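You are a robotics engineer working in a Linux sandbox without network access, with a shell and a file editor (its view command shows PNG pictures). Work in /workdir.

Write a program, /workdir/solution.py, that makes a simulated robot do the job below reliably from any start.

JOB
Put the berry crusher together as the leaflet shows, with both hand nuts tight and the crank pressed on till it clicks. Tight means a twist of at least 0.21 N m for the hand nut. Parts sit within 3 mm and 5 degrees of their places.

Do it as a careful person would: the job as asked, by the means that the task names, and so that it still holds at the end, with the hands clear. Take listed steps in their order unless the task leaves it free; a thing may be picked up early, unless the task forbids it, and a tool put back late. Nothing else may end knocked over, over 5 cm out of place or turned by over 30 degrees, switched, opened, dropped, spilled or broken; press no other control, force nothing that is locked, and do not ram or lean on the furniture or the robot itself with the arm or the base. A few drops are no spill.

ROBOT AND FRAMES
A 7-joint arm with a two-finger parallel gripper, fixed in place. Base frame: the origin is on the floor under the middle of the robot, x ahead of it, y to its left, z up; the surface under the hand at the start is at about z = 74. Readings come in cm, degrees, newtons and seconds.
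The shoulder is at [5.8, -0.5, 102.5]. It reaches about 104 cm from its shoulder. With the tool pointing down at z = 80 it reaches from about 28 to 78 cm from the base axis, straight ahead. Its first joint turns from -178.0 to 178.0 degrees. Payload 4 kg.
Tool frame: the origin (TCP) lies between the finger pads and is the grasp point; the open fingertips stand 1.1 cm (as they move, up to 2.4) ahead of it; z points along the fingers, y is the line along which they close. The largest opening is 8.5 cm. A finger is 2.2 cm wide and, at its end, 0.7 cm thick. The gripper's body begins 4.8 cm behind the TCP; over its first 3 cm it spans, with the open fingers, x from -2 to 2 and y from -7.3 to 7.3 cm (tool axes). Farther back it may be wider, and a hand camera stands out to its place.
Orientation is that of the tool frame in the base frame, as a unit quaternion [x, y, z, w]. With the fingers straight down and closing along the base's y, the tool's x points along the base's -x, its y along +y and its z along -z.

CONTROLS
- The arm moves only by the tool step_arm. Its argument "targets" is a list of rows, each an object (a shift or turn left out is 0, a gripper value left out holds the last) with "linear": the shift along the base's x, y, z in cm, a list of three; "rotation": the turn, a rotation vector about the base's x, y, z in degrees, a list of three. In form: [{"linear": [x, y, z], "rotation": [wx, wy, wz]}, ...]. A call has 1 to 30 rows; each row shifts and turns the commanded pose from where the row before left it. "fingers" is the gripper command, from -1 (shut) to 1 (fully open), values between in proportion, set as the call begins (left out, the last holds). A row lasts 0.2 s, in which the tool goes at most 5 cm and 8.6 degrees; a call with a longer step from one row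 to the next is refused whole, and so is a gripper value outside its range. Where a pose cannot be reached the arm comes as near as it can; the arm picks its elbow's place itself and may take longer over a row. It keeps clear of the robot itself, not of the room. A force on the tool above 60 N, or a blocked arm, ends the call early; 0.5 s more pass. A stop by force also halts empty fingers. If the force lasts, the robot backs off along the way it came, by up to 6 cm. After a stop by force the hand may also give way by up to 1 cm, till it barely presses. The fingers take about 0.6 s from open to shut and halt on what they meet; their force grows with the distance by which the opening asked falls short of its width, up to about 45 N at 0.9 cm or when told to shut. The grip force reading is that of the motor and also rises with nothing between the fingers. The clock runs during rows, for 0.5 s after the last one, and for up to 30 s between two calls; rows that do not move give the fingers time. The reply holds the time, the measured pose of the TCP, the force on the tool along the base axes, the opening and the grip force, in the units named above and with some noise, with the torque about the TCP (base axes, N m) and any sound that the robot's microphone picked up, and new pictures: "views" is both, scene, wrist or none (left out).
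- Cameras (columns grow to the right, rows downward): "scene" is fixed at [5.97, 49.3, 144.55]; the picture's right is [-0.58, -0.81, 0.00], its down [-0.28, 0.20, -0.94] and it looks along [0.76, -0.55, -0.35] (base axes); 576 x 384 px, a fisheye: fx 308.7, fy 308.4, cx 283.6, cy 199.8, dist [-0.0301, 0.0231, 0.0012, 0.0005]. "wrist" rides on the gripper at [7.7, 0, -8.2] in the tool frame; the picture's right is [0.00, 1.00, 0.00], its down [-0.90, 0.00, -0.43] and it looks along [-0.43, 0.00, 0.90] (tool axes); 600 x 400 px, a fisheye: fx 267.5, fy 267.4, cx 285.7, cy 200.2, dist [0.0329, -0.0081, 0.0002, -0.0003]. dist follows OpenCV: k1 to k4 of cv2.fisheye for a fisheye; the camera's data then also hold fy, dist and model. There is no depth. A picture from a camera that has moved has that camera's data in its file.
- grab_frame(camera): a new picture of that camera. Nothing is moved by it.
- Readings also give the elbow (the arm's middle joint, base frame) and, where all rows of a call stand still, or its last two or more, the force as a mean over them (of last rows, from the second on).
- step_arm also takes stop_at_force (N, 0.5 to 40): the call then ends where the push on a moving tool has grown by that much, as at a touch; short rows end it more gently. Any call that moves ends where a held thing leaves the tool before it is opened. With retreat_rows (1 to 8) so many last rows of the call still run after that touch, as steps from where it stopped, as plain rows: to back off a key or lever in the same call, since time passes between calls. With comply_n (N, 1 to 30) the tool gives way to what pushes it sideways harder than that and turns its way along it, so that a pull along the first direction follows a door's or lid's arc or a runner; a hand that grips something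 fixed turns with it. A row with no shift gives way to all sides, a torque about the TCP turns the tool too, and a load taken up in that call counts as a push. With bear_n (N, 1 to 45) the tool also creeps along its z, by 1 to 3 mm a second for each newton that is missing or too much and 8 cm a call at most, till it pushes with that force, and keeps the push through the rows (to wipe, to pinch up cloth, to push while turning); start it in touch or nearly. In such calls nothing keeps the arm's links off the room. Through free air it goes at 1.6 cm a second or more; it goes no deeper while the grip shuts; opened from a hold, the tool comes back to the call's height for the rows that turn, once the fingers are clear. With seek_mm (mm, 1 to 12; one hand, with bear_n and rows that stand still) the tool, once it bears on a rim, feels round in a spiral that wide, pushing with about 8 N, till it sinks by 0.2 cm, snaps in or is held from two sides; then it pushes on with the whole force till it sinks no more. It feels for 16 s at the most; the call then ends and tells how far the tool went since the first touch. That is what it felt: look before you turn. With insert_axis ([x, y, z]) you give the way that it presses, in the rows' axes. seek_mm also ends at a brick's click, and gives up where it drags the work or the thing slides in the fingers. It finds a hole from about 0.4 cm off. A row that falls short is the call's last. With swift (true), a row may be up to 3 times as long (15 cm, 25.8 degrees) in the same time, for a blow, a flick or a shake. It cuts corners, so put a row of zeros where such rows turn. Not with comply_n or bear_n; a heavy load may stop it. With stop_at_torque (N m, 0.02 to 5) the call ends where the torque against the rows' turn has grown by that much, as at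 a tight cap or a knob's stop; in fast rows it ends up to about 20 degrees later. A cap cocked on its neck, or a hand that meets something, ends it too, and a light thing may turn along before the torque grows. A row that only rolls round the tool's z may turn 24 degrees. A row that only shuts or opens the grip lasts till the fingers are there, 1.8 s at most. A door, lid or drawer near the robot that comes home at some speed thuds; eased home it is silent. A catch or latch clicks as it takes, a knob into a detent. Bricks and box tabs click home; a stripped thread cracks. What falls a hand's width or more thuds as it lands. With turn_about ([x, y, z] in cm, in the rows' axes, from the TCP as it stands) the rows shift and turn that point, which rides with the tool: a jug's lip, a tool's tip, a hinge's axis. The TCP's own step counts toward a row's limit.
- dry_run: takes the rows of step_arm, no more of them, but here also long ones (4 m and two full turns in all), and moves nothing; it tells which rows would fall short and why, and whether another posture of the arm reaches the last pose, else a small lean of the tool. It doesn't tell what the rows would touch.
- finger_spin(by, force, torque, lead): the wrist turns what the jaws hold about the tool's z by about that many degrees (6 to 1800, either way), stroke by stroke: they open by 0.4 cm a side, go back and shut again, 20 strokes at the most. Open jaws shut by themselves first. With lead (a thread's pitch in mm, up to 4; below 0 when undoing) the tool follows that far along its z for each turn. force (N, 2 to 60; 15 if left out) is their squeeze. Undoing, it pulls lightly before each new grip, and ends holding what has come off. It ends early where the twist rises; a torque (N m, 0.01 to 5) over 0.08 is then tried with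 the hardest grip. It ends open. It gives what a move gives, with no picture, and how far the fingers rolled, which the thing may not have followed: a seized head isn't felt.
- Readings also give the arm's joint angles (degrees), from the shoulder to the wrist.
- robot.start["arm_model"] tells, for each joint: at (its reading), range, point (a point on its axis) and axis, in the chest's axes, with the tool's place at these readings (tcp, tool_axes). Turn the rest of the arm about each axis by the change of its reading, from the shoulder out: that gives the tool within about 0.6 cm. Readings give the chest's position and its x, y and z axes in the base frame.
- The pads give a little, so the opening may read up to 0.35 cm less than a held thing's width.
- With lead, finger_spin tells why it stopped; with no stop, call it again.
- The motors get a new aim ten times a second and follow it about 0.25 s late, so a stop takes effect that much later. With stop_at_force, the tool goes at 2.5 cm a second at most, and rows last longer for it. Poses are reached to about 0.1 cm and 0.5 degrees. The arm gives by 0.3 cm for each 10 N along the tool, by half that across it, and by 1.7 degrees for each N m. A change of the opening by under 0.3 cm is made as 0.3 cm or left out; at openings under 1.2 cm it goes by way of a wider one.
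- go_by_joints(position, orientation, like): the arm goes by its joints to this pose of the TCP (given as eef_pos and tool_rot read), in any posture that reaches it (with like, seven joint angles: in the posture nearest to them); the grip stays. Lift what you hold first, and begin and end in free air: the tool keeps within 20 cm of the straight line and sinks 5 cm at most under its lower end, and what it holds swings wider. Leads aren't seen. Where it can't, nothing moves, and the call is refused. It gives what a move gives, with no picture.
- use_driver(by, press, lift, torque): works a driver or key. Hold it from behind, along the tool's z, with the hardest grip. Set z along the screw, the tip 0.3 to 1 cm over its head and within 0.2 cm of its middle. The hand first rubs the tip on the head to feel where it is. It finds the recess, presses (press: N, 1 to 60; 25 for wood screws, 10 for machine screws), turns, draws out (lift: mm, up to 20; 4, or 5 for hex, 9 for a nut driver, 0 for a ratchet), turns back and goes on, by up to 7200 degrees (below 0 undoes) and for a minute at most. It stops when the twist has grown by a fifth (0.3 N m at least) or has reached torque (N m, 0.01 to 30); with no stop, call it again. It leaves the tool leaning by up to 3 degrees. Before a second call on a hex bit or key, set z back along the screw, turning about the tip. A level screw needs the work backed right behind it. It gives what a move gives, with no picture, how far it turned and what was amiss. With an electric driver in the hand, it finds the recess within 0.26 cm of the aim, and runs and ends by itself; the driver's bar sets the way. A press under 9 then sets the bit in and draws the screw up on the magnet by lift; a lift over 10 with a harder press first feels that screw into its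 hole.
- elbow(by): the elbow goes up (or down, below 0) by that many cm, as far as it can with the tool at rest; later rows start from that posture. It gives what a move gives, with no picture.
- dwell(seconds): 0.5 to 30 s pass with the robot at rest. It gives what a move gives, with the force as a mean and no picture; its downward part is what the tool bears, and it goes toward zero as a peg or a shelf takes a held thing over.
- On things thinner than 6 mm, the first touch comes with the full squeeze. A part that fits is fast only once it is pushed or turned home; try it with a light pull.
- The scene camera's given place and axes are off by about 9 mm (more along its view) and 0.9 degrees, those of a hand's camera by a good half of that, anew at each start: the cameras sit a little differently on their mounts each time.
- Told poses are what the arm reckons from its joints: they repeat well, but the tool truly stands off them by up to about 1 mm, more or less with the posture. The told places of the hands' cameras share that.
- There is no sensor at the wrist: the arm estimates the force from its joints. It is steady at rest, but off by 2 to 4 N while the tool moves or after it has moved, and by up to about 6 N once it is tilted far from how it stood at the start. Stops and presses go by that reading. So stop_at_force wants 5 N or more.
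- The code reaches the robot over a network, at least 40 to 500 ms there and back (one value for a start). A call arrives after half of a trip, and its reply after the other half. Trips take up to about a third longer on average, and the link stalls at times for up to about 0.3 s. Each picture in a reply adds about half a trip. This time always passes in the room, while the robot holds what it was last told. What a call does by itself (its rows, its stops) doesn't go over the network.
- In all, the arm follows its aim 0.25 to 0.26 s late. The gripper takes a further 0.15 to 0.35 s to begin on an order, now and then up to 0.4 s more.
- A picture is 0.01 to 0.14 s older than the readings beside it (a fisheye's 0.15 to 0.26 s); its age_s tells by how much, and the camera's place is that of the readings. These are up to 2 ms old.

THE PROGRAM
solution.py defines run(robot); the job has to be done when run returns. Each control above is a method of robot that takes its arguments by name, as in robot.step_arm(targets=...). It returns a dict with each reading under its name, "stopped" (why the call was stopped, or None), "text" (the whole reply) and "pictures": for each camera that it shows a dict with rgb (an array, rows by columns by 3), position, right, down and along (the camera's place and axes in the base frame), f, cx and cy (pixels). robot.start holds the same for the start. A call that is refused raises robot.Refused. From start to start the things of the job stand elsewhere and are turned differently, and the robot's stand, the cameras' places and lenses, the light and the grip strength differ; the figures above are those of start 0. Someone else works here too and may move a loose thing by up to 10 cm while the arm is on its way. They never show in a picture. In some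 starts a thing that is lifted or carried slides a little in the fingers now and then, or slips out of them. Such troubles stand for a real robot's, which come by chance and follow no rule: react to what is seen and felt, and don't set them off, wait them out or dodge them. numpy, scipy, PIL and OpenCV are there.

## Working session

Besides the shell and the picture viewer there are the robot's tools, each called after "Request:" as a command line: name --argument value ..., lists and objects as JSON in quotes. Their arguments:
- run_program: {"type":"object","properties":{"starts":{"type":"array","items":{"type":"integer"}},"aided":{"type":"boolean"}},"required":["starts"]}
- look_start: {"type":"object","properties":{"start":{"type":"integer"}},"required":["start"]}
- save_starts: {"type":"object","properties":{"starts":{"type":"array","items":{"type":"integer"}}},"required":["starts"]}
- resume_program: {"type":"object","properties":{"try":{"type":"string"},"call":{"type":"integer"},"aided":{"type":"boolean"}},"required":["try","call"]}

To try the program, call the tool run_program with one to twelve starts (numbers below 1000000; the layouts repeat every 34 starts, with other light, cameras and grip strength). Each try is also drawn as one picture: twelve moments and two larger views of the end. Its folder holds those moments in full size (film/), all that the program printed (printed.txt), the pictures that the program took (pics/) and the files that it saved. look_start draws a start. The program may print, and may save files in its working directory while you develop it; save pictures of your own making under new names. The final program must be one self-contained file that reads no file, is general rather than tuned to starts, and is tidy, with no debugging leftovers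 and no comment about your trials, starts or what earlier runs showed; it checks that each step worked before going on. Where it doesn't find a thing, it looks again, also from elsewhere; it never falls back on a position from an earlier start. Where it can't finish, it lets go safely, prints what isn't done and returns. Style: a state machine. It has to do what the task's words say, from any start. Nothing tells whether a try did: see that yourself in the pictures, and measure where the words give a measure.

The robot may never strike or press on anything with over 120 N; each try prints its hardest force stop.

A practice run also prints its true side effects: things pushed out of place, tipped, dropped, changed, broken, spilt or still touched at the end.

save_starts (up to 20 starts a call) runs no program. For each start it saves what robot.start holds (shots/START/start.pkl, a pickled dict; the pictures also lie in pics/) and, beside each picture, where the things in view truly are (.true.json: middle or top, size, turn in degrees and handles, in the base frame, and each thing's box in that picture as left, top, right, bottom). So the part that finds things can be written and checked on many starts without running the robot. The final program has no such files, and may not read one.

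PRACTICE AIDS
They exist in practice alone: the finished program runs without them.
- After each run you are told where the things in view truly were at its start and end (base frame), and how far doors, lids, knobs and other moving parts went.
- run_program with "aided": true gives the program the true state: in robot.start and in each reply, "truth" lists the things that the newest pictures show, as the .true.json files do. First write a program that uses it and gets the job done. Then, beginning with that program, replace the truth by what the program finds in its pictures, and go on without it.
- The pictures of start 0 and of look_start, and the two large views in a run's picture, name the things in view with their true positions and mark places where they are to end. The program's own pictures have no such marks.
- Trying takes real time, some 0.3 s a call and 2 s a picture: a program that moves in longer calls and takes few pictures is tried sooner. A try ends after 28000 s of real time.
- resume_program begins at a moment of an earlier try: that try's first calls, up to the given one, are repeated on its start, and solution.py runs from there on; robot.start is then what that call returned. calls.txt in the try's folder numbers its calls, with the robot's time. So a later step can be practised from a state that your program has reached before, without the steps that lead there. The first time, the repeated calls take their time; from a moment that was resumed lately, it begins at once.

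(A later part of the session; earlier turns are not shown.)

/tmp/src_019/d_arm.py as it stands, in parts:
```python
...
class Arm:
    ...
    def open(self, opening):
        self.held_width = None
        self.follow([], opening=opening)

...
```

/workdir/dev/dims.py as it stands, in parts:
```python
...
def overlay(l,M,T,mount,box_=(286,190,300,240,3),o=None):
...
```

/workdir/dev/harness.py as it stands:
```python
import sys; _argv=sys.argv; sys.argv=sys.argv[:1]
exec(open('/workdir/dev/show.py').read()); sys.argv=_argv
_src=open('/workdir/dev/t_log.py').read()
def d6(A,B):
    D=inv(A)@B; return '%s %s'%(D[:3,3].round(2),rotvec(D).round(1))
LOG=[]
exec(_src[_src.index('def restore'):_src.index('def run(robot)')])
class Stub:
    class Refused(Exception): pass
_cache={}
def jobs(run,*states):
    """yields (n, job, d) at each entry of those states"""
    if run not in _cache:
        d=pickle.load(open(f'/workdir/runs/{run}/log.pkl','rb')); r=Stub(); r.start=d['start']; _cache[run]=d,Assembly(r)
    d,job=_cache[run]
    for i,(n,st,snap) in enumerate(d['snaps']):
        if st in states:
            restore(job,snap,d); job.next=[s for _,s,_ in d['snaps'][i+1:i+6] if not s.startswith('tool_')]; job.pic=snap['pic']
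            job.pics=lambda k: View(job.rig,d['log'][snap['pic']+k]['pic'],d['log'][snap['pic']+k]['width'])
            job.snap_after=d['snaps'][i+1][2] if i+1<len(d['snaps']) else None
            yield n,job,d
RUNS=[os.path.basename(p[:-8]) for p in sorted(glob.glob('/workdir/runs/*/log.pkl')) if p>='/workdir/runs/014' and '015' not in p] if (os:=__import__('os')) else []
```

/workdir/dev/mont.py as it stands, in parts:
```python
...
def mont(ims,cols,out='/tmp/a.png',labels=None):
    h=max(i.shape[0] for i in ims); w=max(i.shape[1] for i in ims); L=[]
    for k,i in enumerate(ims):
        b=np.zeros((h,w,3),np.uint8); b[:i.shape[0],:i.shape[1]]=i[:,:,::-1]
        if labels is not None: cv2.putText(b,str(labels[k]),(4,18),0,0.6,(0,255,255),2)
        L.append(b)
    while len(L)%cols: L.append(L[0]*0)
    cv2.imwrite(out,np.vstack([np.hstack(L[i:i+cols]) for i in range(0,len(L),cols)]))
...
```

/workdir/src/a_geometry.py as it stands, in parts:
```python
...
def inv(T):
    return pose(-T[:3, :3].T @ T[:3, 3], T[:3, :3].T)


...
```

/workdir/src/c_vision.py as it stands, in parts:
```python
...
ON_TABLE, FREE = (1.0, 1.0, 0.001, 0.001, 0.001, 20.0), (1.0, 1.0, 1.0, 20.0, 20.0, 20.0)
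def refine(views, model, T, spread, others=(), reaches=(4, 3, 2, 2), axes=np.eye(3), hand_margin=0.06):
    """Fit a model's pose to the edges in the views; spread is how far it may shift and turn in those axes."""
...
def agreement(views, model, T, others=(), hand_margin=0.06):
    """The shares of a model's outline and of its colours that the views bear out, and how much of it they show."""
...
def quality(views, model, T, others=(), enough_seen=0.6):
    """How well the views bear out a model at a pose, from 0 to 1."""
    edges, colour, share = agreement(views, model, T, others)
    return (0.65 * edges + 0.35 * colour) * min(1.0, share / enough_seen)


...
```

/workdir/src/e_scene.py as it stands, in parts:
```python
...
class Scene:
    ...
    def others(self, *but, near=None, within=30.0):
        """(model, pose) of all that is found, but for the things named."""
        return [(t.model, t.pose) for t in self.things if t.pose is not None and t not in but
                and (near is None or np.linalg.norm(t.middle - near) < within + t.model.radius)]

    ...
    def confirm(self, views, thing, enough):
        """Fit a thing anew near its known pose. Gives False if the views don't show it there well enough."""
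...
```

Request:
run_program --starts '[48,49,51,52,53,78]'

```text
start 48: the program ran to its end; ended at 1003 s after 279 calls; force stops 0; side effects: cr keeper0 on the floor; picture: runs/021_start48/film.png
truly, at the start (base frame, cm): brass bearing middle [75.6, 25.8, 75.7], turned -4.0 degrees; brass bearing middle [63.9, 11.2, 75.7], turned -78.0 degrees; brass bearing middle [64.3, -22.9, 75.7], turned 5.0 degrees; brass bearing middle [70.9, -24.4, 75.7], turned -76.0 degrees; splash board middle [53.3, 35.9, 77.6], turned 19.0 degrees; splash board middle [54.7, 31.8, 77.6], turned 19.0 degrees; long drive roller middle [56.4, -31.8, 77.2], turned 1.0 degrees; black idle roller middle [48.8, -31.0, 77.2], turned 1.0 degrees; keeper bar middle [48.5, -16.3, 74.9], turned 150.0 degrees; keeper bar middle [73.3, 18.1, 74.9], turned -125.0 degrees; red hopper middle [50.7, 11.4, 77.6], turned 3.0 degrees; hand nut middle [49.3, -42.7, 75.3], turned 38.0 degrees; hand nut middle [50.3, -8.5, 75.3], turned 14.0 degrees; red crank middle [50.0, -54.1, 79.6], turned -54.0 degrees; roller cradle middle [52.6, -30.9, 75.8], turned -89.0 degrees
truly, at the end (base frame, cm): brass bearing middle [61.7, -13.3, 83.5], turned -90.0 degrees; brass bearing middle [66.4, -13.3, 83.5], turned -90.0 degrees; splash board middle [58.5, -8.1, 82.4], turned -90.0 degrees; splash board middle [69.5, -8.1, 82.4], turned -90.0 degrees; long drive roller middle [61.7, -9.0, 83.5], turned 0.0 degrees; black idle roller middle [66.4, -8.0, 83.5], turned 0.0 degrees; keeper bar middle [23.0, -58.5, 0.9], turned 23.0 degrees; keeper bar middle [64.1, -2.7, 85.2], turned -90.0 degrees; red hopper middle [50.7, 11.4, 77.6], turned 3.0 degrees; hand nut middle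 [49.3, -42.7, 75.3], turned 38.0 degrees; hand nut middle [50.3, -8.5, 75.3], turned 14.0 degrees; red crank middle [50.0, -54.1, 79.6], turned -54.0 degrees; roller cradle middle [52.6, -30.9, 75.8], turned -88.0 degrees
Stopped: finding the keeper did not work in 9 tries. Not fitted: keeper, nut, nut, hopper, crank
left 5 cpu 171 dropped#20(bearing) look_for#21(bearing) dropped#56(bearing) look_for#57(bearing) look_for#63(bearing) slid#114(board 0.73 4) slid#138(drive roller 0.22 0) dropped#159(keeper) look_for#160(keeper) slid#174(keeper 1.65 18) set_aside#174(keeper) look_for#181(keeper) slid#195(keeper 1.58 20) set_aside#195(keeper) slid#197(keeper 0.01 0) look_for#203(keeper) look_for#213(keeper) dropped#245(keeper) look_for#246(keeper) look_for#248(keeper) look_for#252(keeper) look_for#258(keeper) look_for#274(keeper) look_for#277(keeper)

start 49: the program ran to its end; ended at 941 s after 205 calls; force stops 0; side effects: none; picture: runs/021_start49/film.png
truly, at the start (base frame, cm): brass bearing middle [60.4, 5.8, 75.7], turned 162.0 degrees; brass bearing middle [40.5, -18.1, 75.7], turned 42.0 degrees; brass bearing middle [47.6, -21.1, 75.7], turned -93.0 degrees; brass bearing middle [35.3, -24.3, 75.7], turned 84.0 degrees; splash board middle [46.0, 40.8, 77.6], turned -4.0 degrees; splash board middle [45.7, 36.4, 77.6], turned -4.0 degrees; long drive roller middle [53.7, -35.5, 77.2], turned 0.0 degrees; black idle roller middle [46.1, -34.5, 77.2], turned 0.0 degrees; keeper bar middle [36.8, -46.0, 74.9], turned 175.0 degrees; keeper bar middle [58.5, 17.4, 74.9], turned -144.0 degrees; red hopper middle [42.6, 16.3, 77.6], turned -10.0 degrees; hand nut middle [35.3, -3.3, 75.3], turned 11.0 degrees; hand nut middle [60.1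, 28.6, 75.3], turned 56.0 degrees; red crank middle [45.7, -54.2, 79.6], turned -62.0 degrees; roller cradle middle [50.0, -34.5, 75.8], turned -90.0 degrees; crank rest middle [44.9, -52.8, 77.9], turned -62.0 degrees
truly, at the end (base frame, cm): brass bearing middle [56.4, -13.3, 83.5], turned 89.0 degrees; brass bearing middle [51.7, -2.7, 83.5], turned 90.0 degrees; brass bearing middle [51.7, -13.3, 83.5], turned -90.0 degrees; brass bearing middle [56.4, -2.7, 83.5], turned 90.0 degrees; splash board middle [59.5, -8.0, 82.4], turned -90.0 degrees; long drive roller middle [51.7, -9.0, 83.5], turned 0.0 degrees; black idle roller middle [56.4, -8.0, 83.5], turned 0.0 degrees; keeper bar middle [54.1, -2.8, 85.2], turned -90.0 degrees; keeper bar middle [54.1, -13.4, 85.2], turned -90.0 degrees; red hopper middle [54.1, -8.0, 88.8], turned -90.0 degrees; hand nut middle [54.0, -13.4, 87.5], turned -58.0 degrees; hand nut middle [54.1, -2.7, 87.5], turned -5.0 degrees; red crank middle [51.6, -19.8, 80.8], turned 1.0 degrees; roller cradle middle [49.9, -34.5, 75.8], turned -90.0 degrees; leaflet middle [76.4, -3.2, 87.3], turned -91.0 degrees
The berry crusher is put together.
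left 0 cpu 51 withdraw#45(bearing) look_for#47(bearing) slid#186(hopper 0.07 0) slid#197(crank 0.07 0)

start 51: the program ran to its end; ended at 985 s after 239 calls; force stops 0; side effects: none; picture: runs/021_start51/film.png
truly, at the start (base frame, cm): brass bearing middle [61.6, 5.7, 75.7], turned -10.0 degrees; brass bearing middle [53.7, 6.0, 75.7], turned -27.0 degrees; brass bearing middle [53.5, -41.5, 75.7], turned -116.0 degrees; brass bearing middle [70.8, -20.3, 75.7], turned 25.0 degrees; splash board middle [52.9, 37.7, 77.6], turned 24.0 degrees; splash board middle [54.7, 33.6, 77.6], turned 24.0 degrees; long drive roller middle [61.2, -31.3, 77.2], turned -11.0 degrees; black idle roller middle [53.9, -28.9, 77.2], turned -11.0 degrees; keeper bar middle [48.0, -13.5, 74.9], turned -127.0 degrees; keeper bar middle [69.6, 25.4, 74.9], turned 41.0 degrees; red hopper middle [52.2, 18.5, 77.6], turned 4.0 degrees; hand nut middle [73.1, -36.7, 75.3], turned 99.0 degrees; hand nut middle [69.1, 8.3, 75.3], turned -23.0 degrees; red crank middle [53.1, -55.1, 79.6], turned -108.0 degrees; roller cradle middle [57.7, -29.6, 75.8], turned -101.0 degrees
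truly, at the end (base frame, cm): brass bearing middle [66.4, -13.3, 83.5], turned -90.0 degrees; brass bearing middle [61.7, -13.3, 83.5], turned -90.0 degrees; splash board middle [58.5, -8.1, 82.4], turned 90.0 degrees; long drive roller middle [61.6, -8.9, 83.5], turned 0.0 degrees; black idle roller middle [66.3, -8.0, 83.5], turned 0.0 degrees; keeper bar middle [64.1, -13.4, 85.2], turned 90.0 degrees; red hopper middle [64.1, -8.0, 88.8], turned -90.0 degrees; hand nut middle [64.0, -13.2, 87.5], turned 87.0 degrees; red crank middle [61.4, -19.7, 80.8], turned 179.0 degrees; roller cradle middle [57.6, -29.6, 75.8], turned -101.0 degrees; leaflet middle [88.1, 1.6, 87.3], turned -89.0 degrees
The berry crusher is put together.
left 0 cpu 57 withdraw#53(bearing) look_for#55(bearing) unjam#97(board) slid#98(board 1.61 44) set_aside#98(board) slid#112(board 0.08 0) slid#135(drive roller 0.07 0)

start 52: the program ran to its end; ended at 1070 s after 289 calls; force stops 0; side effects: none; picture: runs/021_start52/film.png
truly, at the start (base frame, cm): brass bearing middle [43.8, 5.5, 75.7], turned -77.0 degrees; brass bearing middle [62.0, 37.0, 75.7], turned -14.0 degrees; brass bearing middle [42.4, -13.1, 75.7], turned 17.0 degrees; brass bearing middle [38.5, -5.9, 75.7], turned -124.0 degrees; splash board middle [44.0, 36.1, 77.6], turned -6.0 degrees; splash board middle [43.5, 31.7, 77.6], turned -6.0 degrees; long drive roller middle [49.2, -32.0, 77.2], turned 2.0 degrees; black idle roller middle [41.5, -31.3, 77.2], turned 2.0 degrees; keeper bar middle [57.9, -25.1, 74.9], turned -50.0 degrees; keeper bar middle [66.0, 15.1, 74.9], turned -39.0 degrees; red hopper middle [42.6, 18.2, 77.6], turned -9.0 degrees; hand nut middle [40.0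, -18.4, 75.3], turned -178.0 degrees; hand nut middle [43.6, 42.2, 75.3], turned -33.0 degrees; red crank middle [45.6, -53.7, 79.6], turned -118.0 degrees; roller cradle middle [45.4, -31.2, 75.8], turned -88.0 degrees
truly, at the end (base frame, cm): brass bearing middle [51.7, -2.7, 83.5], turned 90.0 degrees; brass bearing middle [56.4, -2.7, 83.5], turned -90.0 degrees; brass bearing middle [51.7, -13.3, 83.5], turned -90.0 degrees; brass bearing middle [56.4, -13.3, 83.5], turned 90.0 degrees; splash board middle [48.5, -8.0, 82.4], turned 90.0 degrees; splash board middle [59.5, -8.1, 82.4], turned -90.0 degrees; long drive roller middle [51.6, -9.1, 83.5], turned 0.0 degrees; black idle roller middle [56.4, -8.0, 83.5], turned 0.0 degrees; keeper bar middle [54.1, -13.3, 85.2], turned -90.0 degrees; keeper bar middle [54.1, -2.7, 85.2], turned -90.0 degrees; red hopper middle [42.6, 18.2, 77.6], turned -9.0 degrees; hand nut middle [40.0, -18.4, 75.3], turned -178.0 degrees; hand nut middle [54.1, -2.8, 87.8], turned -39.0 degrees; red crank middle [45.6, -53.7, 79.6], turned -118.0 degrees; leaflet middle [84.4, 2.6, 87.3], turned -84.0 degrees; roller cradle middle [45.3, -31.1, 75.8], turned -88.0 degrees
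Stopped: moving freely did not work in 4 tries. Not fitted: nut, nut, hopper, crank
left 4 cpu 75 slid#80(bearing 0.36 0) slid#91(board 0.04 0) slid#103(board 0.14 0) unjam#108(board) slid#109(board 1.14 6) unjam#115(board) set_aside#116(board) slid#117(board 0.68 34) set_aside#117(board) slid#119(board 0.52 3) slid#154(drive roller 0.12 0) slid#165(keeper 0.08 0) dropped#176(keeper) look_for#177(keeper) withdraw#188(keeper) look_for#190(keeper) withdraw#202(keeper) look_for#204(keeper) slid#220(keeper 0.46 0) slid#233(keeper 0.28 1) unscrew#265(nut) unjam#267(nut) back_off#269(nut) dropped#270(nut) look_for#271(nut) back_off#274(nut) back_off#278(nut) back_off#282(nut) back_off#286(nut)

start 53: the program ran to its end; ended at 1177 s after 263 calls; force stops 0; side effects: none; picture: runs/021_start53/film.png
truly, at the start (base frame, cm): brass bearing middle [47.2, 6.5, 75.7], turned -91.0 degrees; brass bearing middle [64.9, 14.7, 75.7], turned -21.0 degrees; brass bearing middle [48.9, 0.6, 75.7], turned 13.0 degrees; brass bearing middle [71.6, 11.6, 75.7], turned 33.0 degrees; splash board middle [65.7, 41.0, 77.6], turned -20.0 degrees; splash board middle [64.2, 36.9, 77.6], turned -20.0 degrees; long drive roller middle [73.7, -27.3, 77.2], turned -24.0 degrees; black idle roller middle [67.2, -23.3, 77.2], turned -24.0 degrees; keeper bar middle [52.9, -18.6, 74.9], turned -26.0 degrees; keeper bar middle [51.0, -7.4, 74.9], turned 19.0 degrees; red hopper middle [52.2, 20.5, 77.6], turned -89.0 degrees; hand nut middle [59.5, -48.1, 75.3], turned -97.0 degrees; hand nut middle [77.4, 7.2, 75.3], turned 132.0 degrees; red crank middle [49.3, -47.9, 79.6], turned -105.0 degrees
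truly, at the end (base frame, cm): brass bearing middle [61.7, 2.3, 83.5], turned -90.0 degrees; brass bearing middle [66.4, 2.3, 83.5], turned 90.0 degrees; splash board middle [58.5, -3.1, 82.4], turned -90.0 degrees; splash board middle [69.5, -3.1, 82.4], turned -90.0 degrees; long drive roller middle [61.7, -4.1, 83.5], turned -180.0 degrees; black idle roller middle [66.4, -3.0, 83.5], turned -180.0 degrees; keeper bar middle [64.1, 2.2, 85.2], turned 90.0 degrees; keeper bar middle [64.1, -8.3, 85.2], turned 90.0 degrees; red hopper middle [61.3, 18.0, 77.6], turned -95.0 degrees; hand nut middle [64.0, -8.2, 87.7], turned 119.0 degrees; hand nut middle [64.0, 2.4, 87.5], turned 103.0 degrees; red crank middle [49.3, -47.9, 79.6], turned -105.0 degrees; roller cradle middle [70.5, -24.8, 75.8], turned -114.0 degrees; leaflet middle [93.3, -5.4, 87.3], turned -95.0 degrees
Stopped: finding the nut did not work in 9 tries. Not fitted: nut, hopper, crank
left 3 cpu 91 unscrew#199(nut) unjam#201(nut) back_off#202(nut) back_off#204(nut) dropped#206(nut) look_for#207(nut) look_for#213(nut) look_for#219(nut) look_for#223(nut) look_for#236(nut) look_for#239(nut) look_for#243(nut) look_for#245(nut) look_for#258(nut) look_for#261(nut)

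start 78: the program ran to its end; ended at 920 s after 216 calls; force stops 0; side effects: none; picture: runs/021_start78/film.png
truly, at the start (base frame, cm): brass bearing middle [58.4, -9.8, 75.7], turned 97.0 degrees; brass bearing middle [49.2, 19.4, 75.7], turned -38.0 degrees; brass bearing middle [45.2, -16.0, 75.7], turned -119.0 degrees; brass bearing middle [43.9, -2.3, 75.7], turned -130.0 degrees; splash board middle [47.6, 52.1, 77.6], turned 0.0 degrees; splash board middle [47.7, 47.7, 77.6], turned 0.0 degrees; long drive roller middle [66.4, -25.1, 77.2], turned 4.0 degrees; black idle roller middle [58.7, -24.7, 77.2], turned 4.0 degrees; keeper bar middle [47.7, -26.9, 74.9], turned 65.0 degrees; keeper bar middle [42.7, 12.3, 74.9], turned 171.0 degrees; red hopper middle [52.1, 32.9, 77.6], turned 3.0 degrees; hand nut middle [51.3, -10.0, 75.3], turned -104.0 degrees; hand nut middle [70.5, 47.2, 75.3], turned -102.0 degrees; red crank middle [56.6, -40.2, 79.6], turned -78.0 degrees
truly, at the end (base frame, cm): brass bearing middle [61.4, 1.7, 83.5], turned 90.0 degrees; brass bearing middle [56.7, 1.7, 83.5], turned -90.0 degrees; splash board middle [64.5, 7.1, 82.4], turned 90.0 degrees; long drive roller middle [56.6, 6.1, 83.5], turned 0.0 degrees; black idle roller middle [61.4, 6.9, 83.5], turned 180.0 degrees; keeper bar middle [59.1, 1.7, 85.2], turned 90.0 degrees; red hopper middle [59.1, 7.0, 88.8], turned -90.0 degrees; hand nut middle [58.9, 1.7, 87.5], turned 175.0 degrees; red crank middle [56.6, -4.7, 80.8], turned 11.0 degrees; roller cradle middle [62.5, -24.4, 75.8], turned -86.0 degrees; leaflet middle [88.0, -5.7, 87.3], turned -94.0 degrees
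The berry crusher is put together.
left 0 cpu 44 slid#67(board 0.04 0) withdraw#91(idle roller) look_for#93(idle roller) slid#128(keeper 0.09 0) slid#197(hopper 0.08 0)
```

```bash
cd /workdir; dev/lg 021_start53 160 212 | cut -c1-330
```

```text
 hold slid False [0. 0. 0.] [-0. 0. -0.] [0.87 0.61 0.76] was 0.87
 frame_here [0.02 0.06 0.02] [-0. -0. 0.] off [ 0. -0.02 0.03] [ 0.2 0.3 -0.1]
 #163 {saf: 6} 9 z 90.52 F [0.0, 0.4, 0.0] Tz 0.22 w 2.59 g 38.7 | stopped in row 9: forceg
 left 0.68 off [-0.1 -0.04 -0.68] [-0.3 -0.2 -0.1]
> tighten #163 t=418 nut
 #164 finger_spin {by: 720, force: 15, torque: 0.35, lead: 1.25} 0 z 90.46 F [1.3, 1.32, -1.71] Tz 0.06 w 3.87 g 0.1 | fingers rolled: 720.0 / strokes: 5
 left 0.60 off [-0.14 -0.07 -0.6 ] [ 0.7 -0.5 180. ]
> tighten #165 t=469 nut
 #166 finger_spin {by: 720, force: 15, torque: 0.35, lead: 1.25} 0 z 90.35 F [0.87, 0.45, -0.38] Tz 0.09 w 3.87 g 0.2 | fingers rolled: 720.0 / strokes: 5
 left 0.51 off [-0.1 -0.03 -0.51] [ -0.5 -0.9 -179.8]
> tighten #167 t=528 nut
 #168 finger_spin {by: 720, force: 15, torque: 0.35, lead: 1.25} 0 z 90.19 F [0.23, 0.22, -1.0] Tz 0.18 w 3.87 g 0.1 | fingers rolled: 720.0 / strokes: 5
 left 0.39 off [-0.02 -0.15 -0.39] [ 0.2 -0.9 -179.7]
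> tighten #169 t=588 nut
 #170 finger_spin {by: 720, force: 15, torque: 0.35, lead: 1.25} 0 z 90.25 F [-0.49, -0.74, -1.25] Tz 0.05 w 3.87 g 0.0 | the twist at the wrist rose to the torque ask fingers rolled: 11.0 / strokes: 2 / stopped: the twist at the wrist rose to the torque asked for
 left 0.41 off [-0.04 0. -0.41] [-0.4 -0.3 22.4]
 seated 0.90 [-0.06 0.08 -0. ] [ 0. 0. -24.2] proud 0.68 at 0.6
> choose #172 t=612 nut
 at [ 59.42 -47.93 75.29] final False up [-0. -0. 1.] -> [0. 0. 1.] at [ 58.84 -42.58 73.99] lean 6/6 cpu 1.0
 q 0.89 [ 59.37 -47.79 75.29] 46.8
 #177 {fingers: -1.0} 1 z 77.66 F [0.49, -0.37, -0.97] Tz 0.19 w 2.59 g 38.8 |
 gripped [-0.03 0.01 0.08] [-0. 0. -0.] w 2.59 [0.83 0.63 0.72]
 hold slid False [ 0. -0. 0.] [ 0. -0. -0.] [0.88 0.64 0.72] was 0.88
> set_down #180 t=633 nut
 #181 {saf: 7} 8 z 77.66 F [-1.3, 1.0, 2.9] Tz 0.11 w 2.59 g 38.7 |
 left -0.02 off [0.1 0.03 0.03] [ 0.1 -0.1 -0. ]
> choose #183 t=639 nut
 at [ 58.91 -42.52 75.29] final True lean 0/0 cpu 0.4
 q 0.87 [ 58.93 -42.65 75.29] 41.3
 #188 {fingers: -1.0} 1 z 77.58 F [-0.79, -0.85, 0.28] Tz 0.14 w 2.59 g 38.5 |
 gripped [-0.05 0.01 -0.03] [-0. 0. 0.] w 2.59 [0.87 0.62 0.73]
 hold slid False [ 0. -0. 0.] [ 0. -0. -0.] [0.87 0.61 0.73] was 0.87
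 frame_here [-0.05 0.02 -0.01] [-0. -0. 0.] off [-0.04 0.04 0.04] [ 0.2 0. -0.1]
 #192 {saf: 6} 9 z 90.51 F [-0.6, -0.3, -1.0] Tz 0.04 w 2.59 g 38.8 | stopped in row 9: forceg
 left 0.74 off [-0.08 -0.04 -0.74] [ 0.2 0.2 -0.1]
> tighten #192 t=660 nut
 #193 finger_spin {by: 720, force: 15, torque: 0.35, lead: 1.25} 0 z 90.41 F [0.12, 0.1, -1.51] Tz 0.1 w 3.87 g 0.0 | fingers rolled: 720.0 / strokes: 5
 left 0.65 off [-0.09 0.12 -0.65] [ 0.3 -0.8 180. ]
> tighten #194 t=710 nut
 #195 finger_spin {by: 720, force: 15, torque: 0.35, lead: 1.25} 0 z 90.39 F [0.26, 0.18, -0.1] Tz 0.11 w 3.87 g 0.1 | fingers rolled: 720.0 / strokes: 5
 left 0.62 off [-0.11 0.06 -0.62] [ 1.2 -0.9 179.6]
> tighten #196 t=770 nut
 #197 finger_spin {by: 720, force: 15, torque: 0.35, lead: 1.25} 0 z 90.30 F [0.16, -1.64, -1.52] Tz 0.05 w 3.87 g 0.1 | fingers rolled: 720.0 / strokes: 5
 left 0.52 off [-0.02 0.15 -0.52] [ 0.6 -1.8 179.6]
> tighten #198 t=831 nut
 #199 finger_spin {by: 720, force: 15, torque: 0.35, lead: 1.25} 0 z 90.35 F [-0.32, -0.34, -2.17] Tz -0.01 w 3.87 g 0.0 | the twist at the wrist rose to the torque ask fingers rolled: 11.0 / strokes: 2 / stopped: the twist at the wrist rose to the torque asked for
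 left 0.58 off [-0.04 -0.03 -0.58] [ 0.7 0.5 21.1]
> unscrew #199 t=853 nut
 #200 finger_spin {by: -1800, force: 30, lead: -1.25} 0 z 90.66 F [0.85, 0.6, -0.79] Tz 0.08 w 3.87 g 0.3 | fingers rolled: -741.0 / strokes: 6
 #201 {fingers: -1.0} 1 z 90.66 F [0.84, 0.62, -0.71] Tz 0.08 w 2.59 g 38.5 |
> unjam #201 t=924 nut
> back_off #202 t=930 nut
 #203 {saf: 25} 4 z 90.70 F [0.2, -0.8, 0.5] Tz 0.16 w 2.59 g 38.8 | stopped in row 4: the arm was blocked; the co stops so far: 1
> back_off #204 t=935 nut
 #205 {saf: 25} 4 z 91.11 F [2.2, -1.1, -3.5] Tz 0.08 w 2.59 g 38.3 | stopped in row 4: the arm was blocked; the co stops so far: 2
 #206 {views: wrist} 7 z 99.35 F [1.0, 0.4, -5.7] Tz -0.03 w 0.0 g 31.4 | stopped in row 4: the held thing left the too stops so far: 2
> dropped #206 t=940 nut
 #207 {fingers: 0.0} 1 z 99.44 F [0.23, -0.49, 0.34] Tz 0.14 w 4.22 g 0.1 | stops so far: 2
> look_for #207 t=941 nut
 found (array([ 60.82, -10.82, 75.22]), array([ 0.97, -0. , 0.24]), 0) last [64.43 -8.15 97.04] cpu 1.8
> examine #209 t=948 nut
 found None last [64.43 -8.15 97.04] cpu 8.1
```

```bash
cd /workdir; dev/lg 021_start52 238 280 | cut -c1-330
```

```text
 q 0.92 [ 61.9 -25.64 74.93] 135.3
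 #243 {fingers: -1.0} 1 z 77.41 F [1.17, 0.8, 0.44] Tz -0.07 w 1.8 g 39.1 |
 gripped [-0. -0. -0.07] [ 0. -0. 0.] w 1.8 [0.75 0.87 0.8 ]
 hold slid False [-0. -0. 0.] [0. 0. 0.] [0.74 0.83 0.8 ] was 0.74
 frame_here [ 0.05 -0.03 0. ] [ 0. -0. -0.1] off [-0.02 0.01 0.09] [ 0.2 -0.1 0.1]
 #247 {saf: 16} 10 z 87.70 F [-1.8, 0.7, 5.3] Tz -0.15 w 1.8 g 38.7 |
 left -0.02 off [ 0. -0. 0.02] [ 0.3 -0.1 0.1]
 seated 0.90 [-0.01 0.1 0. ] [-0.1 -0. -0.1] proud 0.84 at 0.6
> choose #249 t=752 nut
 at [43.73 42.29 75.39] final True lean 0/0 cpu 1.6
 q 0.87 [43.69 42.23 75.39] 38.8
 #254 {fingers: -1.0} 1 z 77.67 F [1.08, -0.08, 0.35] Tz 0.06 w 2.6 g 39.1 |
 gripped [ 0.07 -0.03 -0.05] [0. 0. 0.] w 2.6 [0.85 0.72 0.72]
 hold slid False [-0. 0. 0.] [ 0. -0. 0.] [0.94 0.7 0.72] was 0.94
 frame_here [ 0.02 -0.02 0.01] [ 0. -0. -0.1] off [ 0.05 -0.03 0.09] [-0. 0. -0.1]
 #258 {saf: 6} 9 z 90.63 F [0.3, 0.0, 1.4] Tz -0.01 w 2.6 g 38.5 | stopped in row 9: forceg
 left 0.82 off [-0.04 0.03 -0.82] [-0. 0. -0.1]
> tighten #258 t=779 nut
 #259 finger_spin {by: 720, force: 15, torque: 0.35, lead: 1.25} 0 z 90.52 F [0.38, -0.11, 0.2] Tz -0.13 w 3.87 g 0.0 | fingers rolled: 720.0 / strokes: 5
 left 0.66 off [ 0.09 -0.13 -0.66] [ -0. -0.9 -179.5]
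> tighten #260 t=829 nut
 #261 finger_spin {by: 720, force: 15, torque: 0.35, lead: 1.25} 0 z 90.42 F [0.77, 0.35, -0.99] Tz -0.14 w 3.87 g 0.0 | fingers rolled: 720.0 / strokes: 5
 left 0.59 off [ 0.02 -0.14 -0.59] [ 0.7 -0.4 -179.7]
> tighten #262 t=889 nut
 #263 finger_spin {by: 720, force: 15, torque: 0.35, lead: 1.25} 0 z 90.35 F [1.12, 0.53, -1.26] Tz -0.04 w 3.87 g 0.0 | fingers rolled: 720.0 / strokes: 5
 left 0.54 off [ 0.07 -0.1 -0.54] [ 0.9 0.9 -179.2]
> tighten #264 t=948 nut
 #265 finger_spin {by: 720, force: 15, torque: 0.35, lead: 1.25} 0 z 90.41 F [0.71, 0.27, 0.27] Tz -0.06 w 3.87 g 0.1 | the twist at the wrist rose to the torque ask fingers rolled: 11.0 / strokes: 2 / stopped: the twist at the wrist rose to the torque asked for
 left 0.60 off [ 0.08 0.04 -0.6 ] [ 0.1 -0.4 21.3]
> unscrew #265 t=970 nut
 #266 finger_spin {by: -1800, force: 30, lead: -1.25} 0 z 90.56 F [0.31, -0.3, -0.26] Tz -0.09 w 3.87 g 0.2 | fingers rolled: -771.0 / strokes: 6
 #267 {fingers: -1.0} 1 z 90.57 F [0.33, -0.34, -0.12] Tz -0.09 w 2.6 g 39.1 |
> unjam #267 t=1041 nut
 #268 {views: wrist} 23 z 90.66 F [7.8, -0.9, -19.8] Tz -0.17 w 2.6 g 38.8 | out of reach, approached as far as the arm can: row 6 (row 6: joint 6, 7 at its end (1 is at the shoulder); short by 0.2 cm and 8.0 degrees)
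> back_off #269 t=1045 nut
 #270 {saf: 25} 4 z 94.09 F [0.7, 0.0, -1.4] Tz -0.15 w 0.0 g 31.1 | stopped in row 3: the held thing left the too
> dropped #270 t=1047 nut
> look_for #271 t=1048 nut
 #273 {views: wrist} 12 z 96.04 F [-0.5, 0.2, -0.1] Tz -0.1 w 4.25 g 0.1 | out of reach, approached as far as the arm can: row 2 (row 2: joint 6, 7 at its end (1 is at the shoulder); short by 0.4 cm and 8.0 degrees)
> back_off #274 t=1051 nut
 #275 {saf: 25} 4 z 97.89 F [-0.2, -0.3, 0.4] Tz -0.01 w 4.25 g 0.1 | out of reach, approached as far as the arm can: row 3 (row 3: joint 6, 7 at its end (1 is at the shoulder); short by 1.1 cm and 0.0 degrees)
> choose #275 t=1053 nut
 at [ 40.13 -18.28 75.32] final True lean 0/0 cpu 0.4
 #277 {fingers: -0.01} 24 z 97.87 F [-0.3, -0.2, 0.3] Tz -0.01 w 4.25 g 0.0 | out of reach, approached as far as the arm can: row 1 (row 1: joint 6, 7 at its end (1 is at the shoulder); short by 1.0 cm and 5.0 degrees)
> back_off #278 t=1056 nut
 #279 {saf: 25} 4 z 98.82 F [0.9, -0.1, -0.3] Tz -0.07 w 4.25 g 0.1 | out of reach, approached as far as the arm can: row 2 (row 2: joint 6, 7 at its end (1 is at the shoulder); short by 1.1 cm and 0.0 degrees)
> choose #279 t=1058 nut
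 at [ 40.13 -18.28 75.32] final True lean 0/0 cpu 0.3
```

```bash
cd /workdir; for r in 014_start9 016_start5 017_start47 021_start49 021_start51 021_start78; do echo $r; grep -E "finger_spin|^> tighten|seated" -A1 runs/$r/log.txt | grep -A1 -E "finger_spin" | grep -v "^--" | sed -E 's/.*(z [0-9.]+) F.*\| (.{0,20}).*(fingers rolled: [-0-9.]+ \/ strokes: [0-9]+).*/\1 \2 \3/; s/.*(z [0-9.]+) F.*\|  ?(fingers rolled: [-0-9.]+ \/ strokes: [0-9]+).*/\1 \2/; s/ off.*//' | paste -s -d' ' | sed 's/fingers rolled: //g; s/strokes: //g; s/the twist at the wri/STOP/g'; done
python3 - <<'E'
import pickle
d=pickle.load(open('/workdir/runs/021_start52/log.pkl','rb'))
for n,name,k,r in d['calls']:
    if 258<=n<=275: print(n,name,r['joint angles'],r['t'])
print(d['start']['arm_model']['range'])
print([c for c in d['calls'] if c[0]==266][0][3]['text'])
E
```

```text
014_start9
z 90.35   720.0 / 5 z 90.12   720.0 / 5 z 89.86   720.0 / 5 z 89.86 STOP 11.0 / 2   left -0.04
016_start5
z 90.37   720.0 / 5   left 0.54 z 90.35   720.0 / 5   left 0.50 z 90.13   720.0 / 5   left 0.29 z 90.13 STOP 11.0 / 2   left 0.29 z 90.44   720.0 / 5   left 0.58 z 90.25   720.0 / 5   left 0.42 z 90.07   720.0 / 5   left 0.20 z 90.10 STOP 11.0 / 2   left 0.27
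017_start47
z 90.39   720.0 / 5   left 0.54 z 90.15   720.0 / 5   left 0.30 z 89.94   720.0 / 5   left 0.06 z 90.00 STOP 11.0 / 2   left 0.16 z 90.32   720.0 / 5   left 0.49 z 90.08   720.0 / 5   left 0.26 z 89.88   720.0 / 5   left 0.03 z 89.88 STOP 11.0 / 2   left 0.07
021_start49
z 90.48   720.0 / 5   left 0.62 z 90.34   720.0 / 5   left 0.46 z 90.13   720.0 / 5   left 0.29 z 90.16 STOP 11.0 / 2   left 0.30 z 90.40   720.0 / 5   left 0.56 z 90.28   720.0 / 5   left 0.43 z 90.16   720.0 / 5   left 0.32 z 90.20 STOP 11.0 / 2   left 0.36
021_start51
z 90.41   720.0 / 5   left 0.52 z 90.33   720.0 / 5   left 0.43 z 90.16   720.0 / 5   left 0.26 z 90.18 STOP 11.0 / 2   left 0.29 z 90.41   720.0 / 5   left 0.60 z 90.29   720.0 / 5   left 0.47 z 90.08   720.0 / 5   left 0.26 z 90.11 STOP 11.0 / 2   left 0.29
021_start78
z 90.39   720.0 / 5   left 0.57 z 90.15   720.0 / 5   left 0.35 z 90.07   720.0 / 5   left 0.27 z 90.13 STOP 11.0 / 2   left 0.33 z 90.39   720.0 / 5   left 0.62 z 90.34   720.0 / 5   left 0.59 z 90.13   720.0 / 5   left 0.36 z 90.22 STOP 11.0 / 2   left 0.47
258 step_arm [11.6, 31.7, 23.2, 92.7, -14.2, 58.5, 16.0] 778.6
259 finger_spin [29.0, 38.7, 52.8, 93.2, -32.8, 64.9, -148.4] 828.2
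260 step_arm [29.2, 38.6, 52.9, 93.4, -32.8, 64.7, -148.5] 829.2
261 finger_spin [26.7, 37.8, 49.2, 92.8, -30.8, 64.3, -150.0] 887.7
262 step_arm [27.0, 37.6, 49.3, 93.1, -30.8, 64.2, -150.2] 888.6
263 finger_spin [25.3, 37.5, 47.6, 92.5, -30.4, 64.4, -150.6] 947.3
264 step_arm [25.5, 37.4, 47.6, 92.8, -30.4, 64.2, -150.7] 948.2
265 finger_spin [0.6, 31.3, 6.4, 91.8, -4.2, 57.7, -14.3] 970.4
266 finger_spin [-37.6, 46.9, -62.9, 90.2, 44.0, 70.9, 175.2] 1039.8
267 step_arm [-37.6, 46.9, -62.9, 90.2, 44.0, 70.9, 175.2] 1041.2
268 step_arm [-36.2, 84.4, -116.5, 90.5, 84.0, 116.9, 175.2] 1043.6
269 step_arm [-36.2, 84.4, -116.5, 90.5, 84.0, 116.9, 175.2] 1044.9
270 step_arm [-36.1, 80.2, -117.1, 88.4, 80.6, 117.4, 175.3] 1046.6
271 step_arm [-36.1, 80.2, -117.1, 88.2, 80.5, 117.4, 175.4] 1047.9
272 elbow [-36.1, 80.3, -117.1, 88.2, 80.5, 117.4, 175.4] 1049.0
273 step_arm [-35.7, 77.9, -117.6, 86.7, 79.0, 118.1, 175.2] 1050.1
274 step_arm [-35.8, 78.0, -117.6, 86.7, 79.0, 118.1, 175.2] 1051.2
275 step_arm [-36.2, 75.3, -117.4, 85.6, 76.9, 117.6, 175.1] 1053.0
[[-175.0, 175.0], [-126.0, 126.0], [-175.0, 175.0], [2.0, 145.0], [-175.0, 175.0], [-117.0, 117.0], [-175.0, 175.0]]
t: 1039.8
eef_pos: [53.98, -2.76, 90.56]
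tool_rot: [-0.247, 0.969, -0.004, -0.003]
wrist_force: [0.4, -0.3, -0.3]
mean force: [0.31, -0.3, -0.26]
wrist_torque: [0.03, 0.11, -0.09]
width: 3.87
grip_force: 0.2
joint angles: [-37.6, 46.9, -62.9, 90.2, 44.0, 70.9, 175.2]
elbow: [29.5, -19.2, 131.6]
chest position: [-0.01, 0.0, 102.46]
chest axes: [[1.0, 0.0, 0.0], [0.0, 1.0, 0.0], [0.0, 0.0, 1.0]]
fingers rolled: -771.0
strokes: 6
```

```bash
cd /workdir; dev/lg 021_start51 72 116 | cut -c1-260 | sed 's/insert_axis: \[[^]]*\]//'; echo; dev/lg 021_start52 84 135 | cut -c1-260| sed 's/insert_axis: \[[^]]*\]//'
```

```text
 seated 0.79 [ 0.01 0.09 -0. ] [ 0.1 0. -0.3] proud 0.66 at 0.6
> choose #72 t=229 board
 at [54.77 33.46 77.67] final True lean 0/0 cpu 0.9
 q 0.87 [54.68 33.49 77.67] 114.3
 #77 {fingers: -1.0} 1 z 80.83 F [-0.19, 0.31, 1.96] Tz -0.01 w 0.48 g 37.8 |
 gripped [ 0.02 -0. -0.04] [ 0. 0. -0.] w 0.48 [1. 0.36 0.74]
 hold slid False [ 0. 0. -0.] [0. 0. 0.] [0.97 0.73 0.74] was 0.97
 frame_here [ 0.01 -0. -0.01] [-0. 0. 0.] off [-0.08 0.04 0.08] [ 0.1 0. -0. ]
 #81 {saf: 16} 22 z 85.65 F [-5.6, 1.1, 6.8] Tz -0.14 w 0.48 g 37.5 |
 left -0.01 off [-0.05 0.04 0.01] [ 0.1 0. -0. ]
 seated 0.93 [ 0.03 -0.03 -0.01] [-0.1 -0.3 -0.1] proud 0.89 at 0.6
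> choose #85 t=263 board
 at [52.97 37.49 77.67] final True lean 0/0 cpu 0.1
 q 0.95 [51.63 36.93 77.67] 114.4
 #90 {fingers: -1.0} 1 z 80.87 F [-1.76, -0.39, 2.06] Tz -0.11 w 0.48 g 37.9 |
 gripped [0.23 0.01 0.03] [ 0. 0. -0.] w 0.48 [0.9 0.63 0.61]
 hold slid False [ 0. -0. -0.] [0. 0. 0.] [0.79 0.72 0.75] was 0.79
 frame_here [-0.04 0.03 -0.02] [-0. 0. 0.1] off [-0.01 0.03 0.02] [ 0.3 -0.2 0.2]
 #94 {saf: 16} 22 z 89.94 F [-0.7, -1.8, 0.2] Tz -0.09 w 0.48 g 38.2 | stopped in row 11: force
 #95 {saf: 16} 30 z 89.43 F [-2.4, -0.9, 1.6] Tz -0.15 w 0.48 g 37.9 | stopped in row 13: force
 #96 {bear_n: 12, seek_mm: 5, } 3 z 88.88 F [-0.97, 1.89, 8.31] Tz -0.18 w 0.48 g 37.6 | stopped in row 3: it sank and bears again, or the tool went since the first touch: [-0.35, 0
 #97 {saf: 16} 24 z 88.17 F [-0.3, 1.8, 3.4] Tz -0.02 w 0.48 g 37.3 | stopped in row 13: force
 left 2.45 off [-0.81 0.25 -2.45] [ 0.8 3.9 -1.8]
> unjam #97 t=301 board
 hold slid True [ 0. -1.61 -0.07] [ 0. 44.5 -0. ] [0.74 0.97 0.99] was 0.28
 frame_here [-0.04 0.03 -0.02] [-0. 0. 0.1] off [-1.37 0.05 0.16] [-0.1 44. 0. ]
> set_aside #98 t=304 board
 hold slid False [-0. 0. -0.] [-0. -0. -0.] [0.87 0.82 0.99] was 0.87
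> set_down #101 t=316 board
 #102 {saf: 7} 8 z 81.14 F [-1.2, -1.4, 1.8] Tz -0.05 w 0.48 g 37.4 | stopped in row 7: forceg
 left 0.72 off [-0.5 0.02 -0.52] [ 0.1 -0.3 -0.2]
> choose #104 t=321 board
 at [49.41 44.36 76.88] final True lean 0/0 cpu 0.1
 q 0.87 [47.59 44.37 76.88] -94.0
 #110 {fingers: -1.0} 1 z 80.05 F [-0.58, -0.28, 1.36] Tz -0.05 w 0.48 g 37.8 |
 gripped [-0.02 0.01 -0.02] [-0. 0. 0.] w 0.48 [0.92 0.4 0.75]
 hold slid True [ 0. 0. -0.08] [-0. 0. 0.] [0.99 0.68 0.75] was 0.90
 frame_here [-0.01 0.06 0. ] [-0. 0. 0.1] off [ 0.01 -0.04 0.09] [ 0.2 -0.1 -0.1]
 #114 {saf: 16} 22 z 85.66 F [-2.8, 0.3, 6.6] Tz -0.13 w 0.48 g 37.9 |
 left -0.11 off [0.02 0.06 0.11] [ 0.3 -0.2 0. ]

 seated 0.67 [ 0.07 -0.04 -0. ] [-0.2 -0.1 0.1] proud 0.56 at 0.9
> choose #84 t=245 board
 at [43.54 31.63 77.65] final True lean 0/0 cpu 0.7
 q 0.80 [43.5 31.56 77.65] 83.9
 #89 {fingers: -1.0} 1 z 80.81 F [0.44, 0.53, -0.34] Tz -0.09 w 0.48 g 35.9 |
 gripped [-0.03 0. -0.02] [ 0. -0. 0.2] w 0.48 [0.86 0.44 0.73]
 hold slid True [-0. -0. -0.04] [ 0. -0. -0.] [0.98 0.72 0.74] was 0.89
 frame_here [-0.02 0.02 0.01] [ 0. -0. -0.] off [-0.02 -0.04 0.04] [ 0.1 -0.2 -0.2]
 #93 {saf: 16} 22 z 85.62 F [-1.4, 1.6, 5.5] Tz -0.17 w 0.48 g 35.7 |
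 left -0.05 off [-0.02 -0. 0.05] [ 0.1 -0.1 -0.1]
 seated 0.88 [ 0.01 -0.02 0. ] [ 0.3 0. -0. ] proud 0.82 at 0.9
> choose #96 t=278 board
 at [44.06 36.02 77.65] final True lean 0/0 cpu 0.1
 q 0.95 [43.27 36.04 77.65] 83.8
 #101 {fingers: -1.0} 1 z 80.82 F [-0.33, 1.28, 0.87] Tz 0.02 w 0.48 g 35.9 |
 gripped [ 0.01 -0. -0.02] [-0. -0. 0.1] w 0.48 [0.74 0.7 0.59]
 hold slid True [-0.01 -0. 0.14] [ 0. -0. 0.] [0.75 0.67 0.77] was 0.44
 frame_here [-0.01 -0.01 -0.01] [-0. 0. 0.] off [ 0.02 -0.08 0.07] [ 0.2 0.1 -0. ]
 #105 {saf: 16} 22 z 88.59 F [0.0, 1.0, 0.1] Tz -0.03 w 0.48 g 35.8 | stopped in row 14: force
 #106 {saf: 16} 30 z 88.55 F [0.0, 0.6, 1.6] Tz -0.13 w 0.48 g 35.5 | stopped in row 8: forceg
 #107 {bear_n: 12, seek_mm: 5, } 3 z 88.04 F [-0.2, 1.16, 8.15] Tz -0.07 w 0.48 g 36.3 | the tool went since the first touch: [-0.55, -0.29, -0.5]
 #108 {saf: 16} 20 z 88.03 F [0.4, -0.2, 2.1] Tz -0.22 w 0.48 g 35.4 | stopped in row 7: forceg
 left 2.57 off [-0.1 0.42 -2.57] [ 2.1 4.1 -3.9]
> unjam #108 t=324 board
 hold slid True [-0. -1.09 0.33] [0. 5.9 0. ] [0.72 0.81 0.79] was 0.47
 frame_here [-0.01 -0.01 -0.01] [-0. 0. 0.] off [-0.16 -0.02 -1.25] [-0.2 0. -0.1]
 hold slid False [-0. 0. -0.] [-0. -0. 0.] [0.61 0.8 0.79] was 0.61
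 frame_here [-0.06 -0.01 -0.03] [-0. 0. 0.] off [ 0. -0.02 0.08] [-0.2 0. -0.1]
 #112 {saf: 16} 22 z 88.37 F [-0.6, -0.1, -0.4] Tz -0.04 w 0.48 g 35.8 | stopped in row 14: force
 #113 {saf: 16} 29 z 88.37 F [0.6, 0.3, -0.4] Tz -0.03 w 0.48 g 35.7 | stopped in row 9: forceg
 #114 {bear_n: 12, seek_mm: 5, } 3 z 88.21 F [0.71, 0.08, 7.07] Tz 0.08 w 0.48 g 35.8 | the tool went since the first touch: [-0.45, -0.69, -0.16]
 #115 {saf: 16} 23 z 88.16 F [1.8, 0.3, 1.3] Tz -0.02 w 0.48 g 35.9 | stopped in row 8: forceg
 left 2.91 off [ 0.51 0.41 -2.98] [ 0.5 1.1 -4. ]
> unjam #115 t=357 board
> set_aside #116 t=360 board
 hold slid True [ 0.3 -0.06 -0.61] [ 0.1 33.6 0.1] [0.91 0.92 1. ] was 0.37
> set_aside #117 t=365 board
 hold slid True [ 0.18 -0.07 0.48] [-0.1 3.1 -0. ] [0.89 0.58 1. ] was 0.41
> set_down #120 t=376 board
 #121 {saf: 7} 8 z 79.83 F [0.8, -1.0, 6.4] Tz -0.14 w 0.48 g 35.2 |
 left 0.05 off [-0.02 0.05 -0.05] [-0. 0.1 0.1]
> choose #123 t=382 board
 at [57.59 34.49 76.84] final True lean 0/0 cpu 0.1
 q 0.82 [56.12 34.8 76.84] -106.3
 #129 {fingers: -1.0} 1 z 80.01 F [0.83, -0.89, -0.27] Tz -0.14 w 0.48 g 36.4 |
 gripped [ 0.01 0.01 -0.02] [ 0. -0.1 0.2] w 0.48 [0.93 0.42 0.77]
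 hold slid False [ 0. -0. 0.] [ 0. -0. -0.] [0.99 0.64 0.77] was 0.99
 frame_here [ 0.01 -0.01 -0.01] [-0. 0. 0.] off [0. 0.07 0.05] [-0. 0.1 0.1]
 #133 {saf: 16} 22 z 85.60 F [-2.1, 0.9, 9.4] Tz -0.27 w 0.48 g 35.9 |
 left -0.00 off [0.02 0.01 0. ] [ 0.2 -0.1 -0. ]
```

```bash
cd /workdir; cat > /tmp/t1.py <<'E'
exec(open('/workdir/dev/harness.py').read())
ims=[]
for run in ['021_start%d'%k for k in (48,49,51,52,53,78)]:
    for n,job,d in jobs(run,'inspect'):
        t=job.thing
        if t.name!='board': continue
        sc=job.scene; line=[]
        for k in (1,2):
            v=job.pics(k); others=sc.others(t,near=t.middle,within=10); T0=t.pose
            T=refine([v],t.model,t.pose,ON_TABLE,others,reaches=(3,2,2))
            a=agreement([v],t.model,T,others)
            ok=sc.confirm([v],t,0.68)
            line.append('plain e%.2f c%.2f -> q%.2f %s'%(a[0],a[1],quality([v],t.model,t.pose,others),(inv(T0)@t.pose)[:2,3].round(2)))
            if (run[-2:],n) in(('51',85),('52',96)): ims.append(overlay(v,[(t.model,T)],2)[100:650,250:950])
        print(run,n,t.holder is not None,*line)
mont(ims,2)
E
python3 /tmp/t1.py
```

```text
021_start48 95 True plain e0.93 c0.94 -> q0.94 [0.   0.05] plain e1.00 c0.63 -> q0.87 [0.03 0.03]
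021_start48 107 True plain e1.00 c0.94 -> q0.98 [0.04 0.1 ] plain e1.00 c0.65 -> q0.95 [-0.05  0.77]
021_start49 75 True plain e0.93 c0.98 -> q0.95 [ 0.06 -0.  ] plain e1.00 c0.64 -> q0.87 [0.05 0.02]
021_start49 87 True plain e0.81 c0.96 -> q0.87 [-0.04 -0.01] plain e0.99 c0.66 -> q0.88 [0.06 0.05]
021_start51 72 True plain e0.80 c0.88 -> q0.83 [0.14 0.03] plain e1.00 c0.63 -> q0.87 [-0.07  0.04]
021_start51 85 True plain e0.91 c0.87 -> q0.90 [0.04 0.04] plain e1.00 c0.66 -> q0.95 [-0.01  1.41]
021_start51 104 False plain e0.54 c0.74 -> q0.98 [ 0.11 -1.77] plain e1.00 c0.64 -> q0.87 [ 0.02 -0.05]
021_start52 84 True plain e0.92 c0.96 -> q0.93 [-0.04 -0.03] plain e0.88 c0.66 -> q0.80 [-0.03  0.05]
021_start52 96 True plain e0.80 c0.95 -> q0.85 [-0.01  0.05] plain e0.85 c0.67 -> q0.95 [-0.07  0.73]
021_start52 123 False plain e0.59 c0.80 -> q0.95 [ 0.04 -1.49] plain e0.92 c0.64 -> q0.82 [ 0.08 -0.01]
021_start53 69 True plain e0.90 c0.98 -> q0.92 [0.07 0.03] plain e0.99 c0.64 -> q0.87 [0.04 0.09]
021_start53 81 True plain e1.00 c0.99 -> q1.00 [0.04 0.  ] plain e1.00 c0.98 -> q0.99 [0.08 0.22]
021_start78 59 True plain e0.80 c0.96 -> q0.86 [ 0.01 -0.04] plain e0.94 c0.65 -> q0.84 [-0.06  0.07]
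021_start78 73 True plain e0.82 c0.92 -> q0.85 [-0.01 -0.03] plain e0.95 c0.64 -> q0.84 [-0.02  0.05]
```

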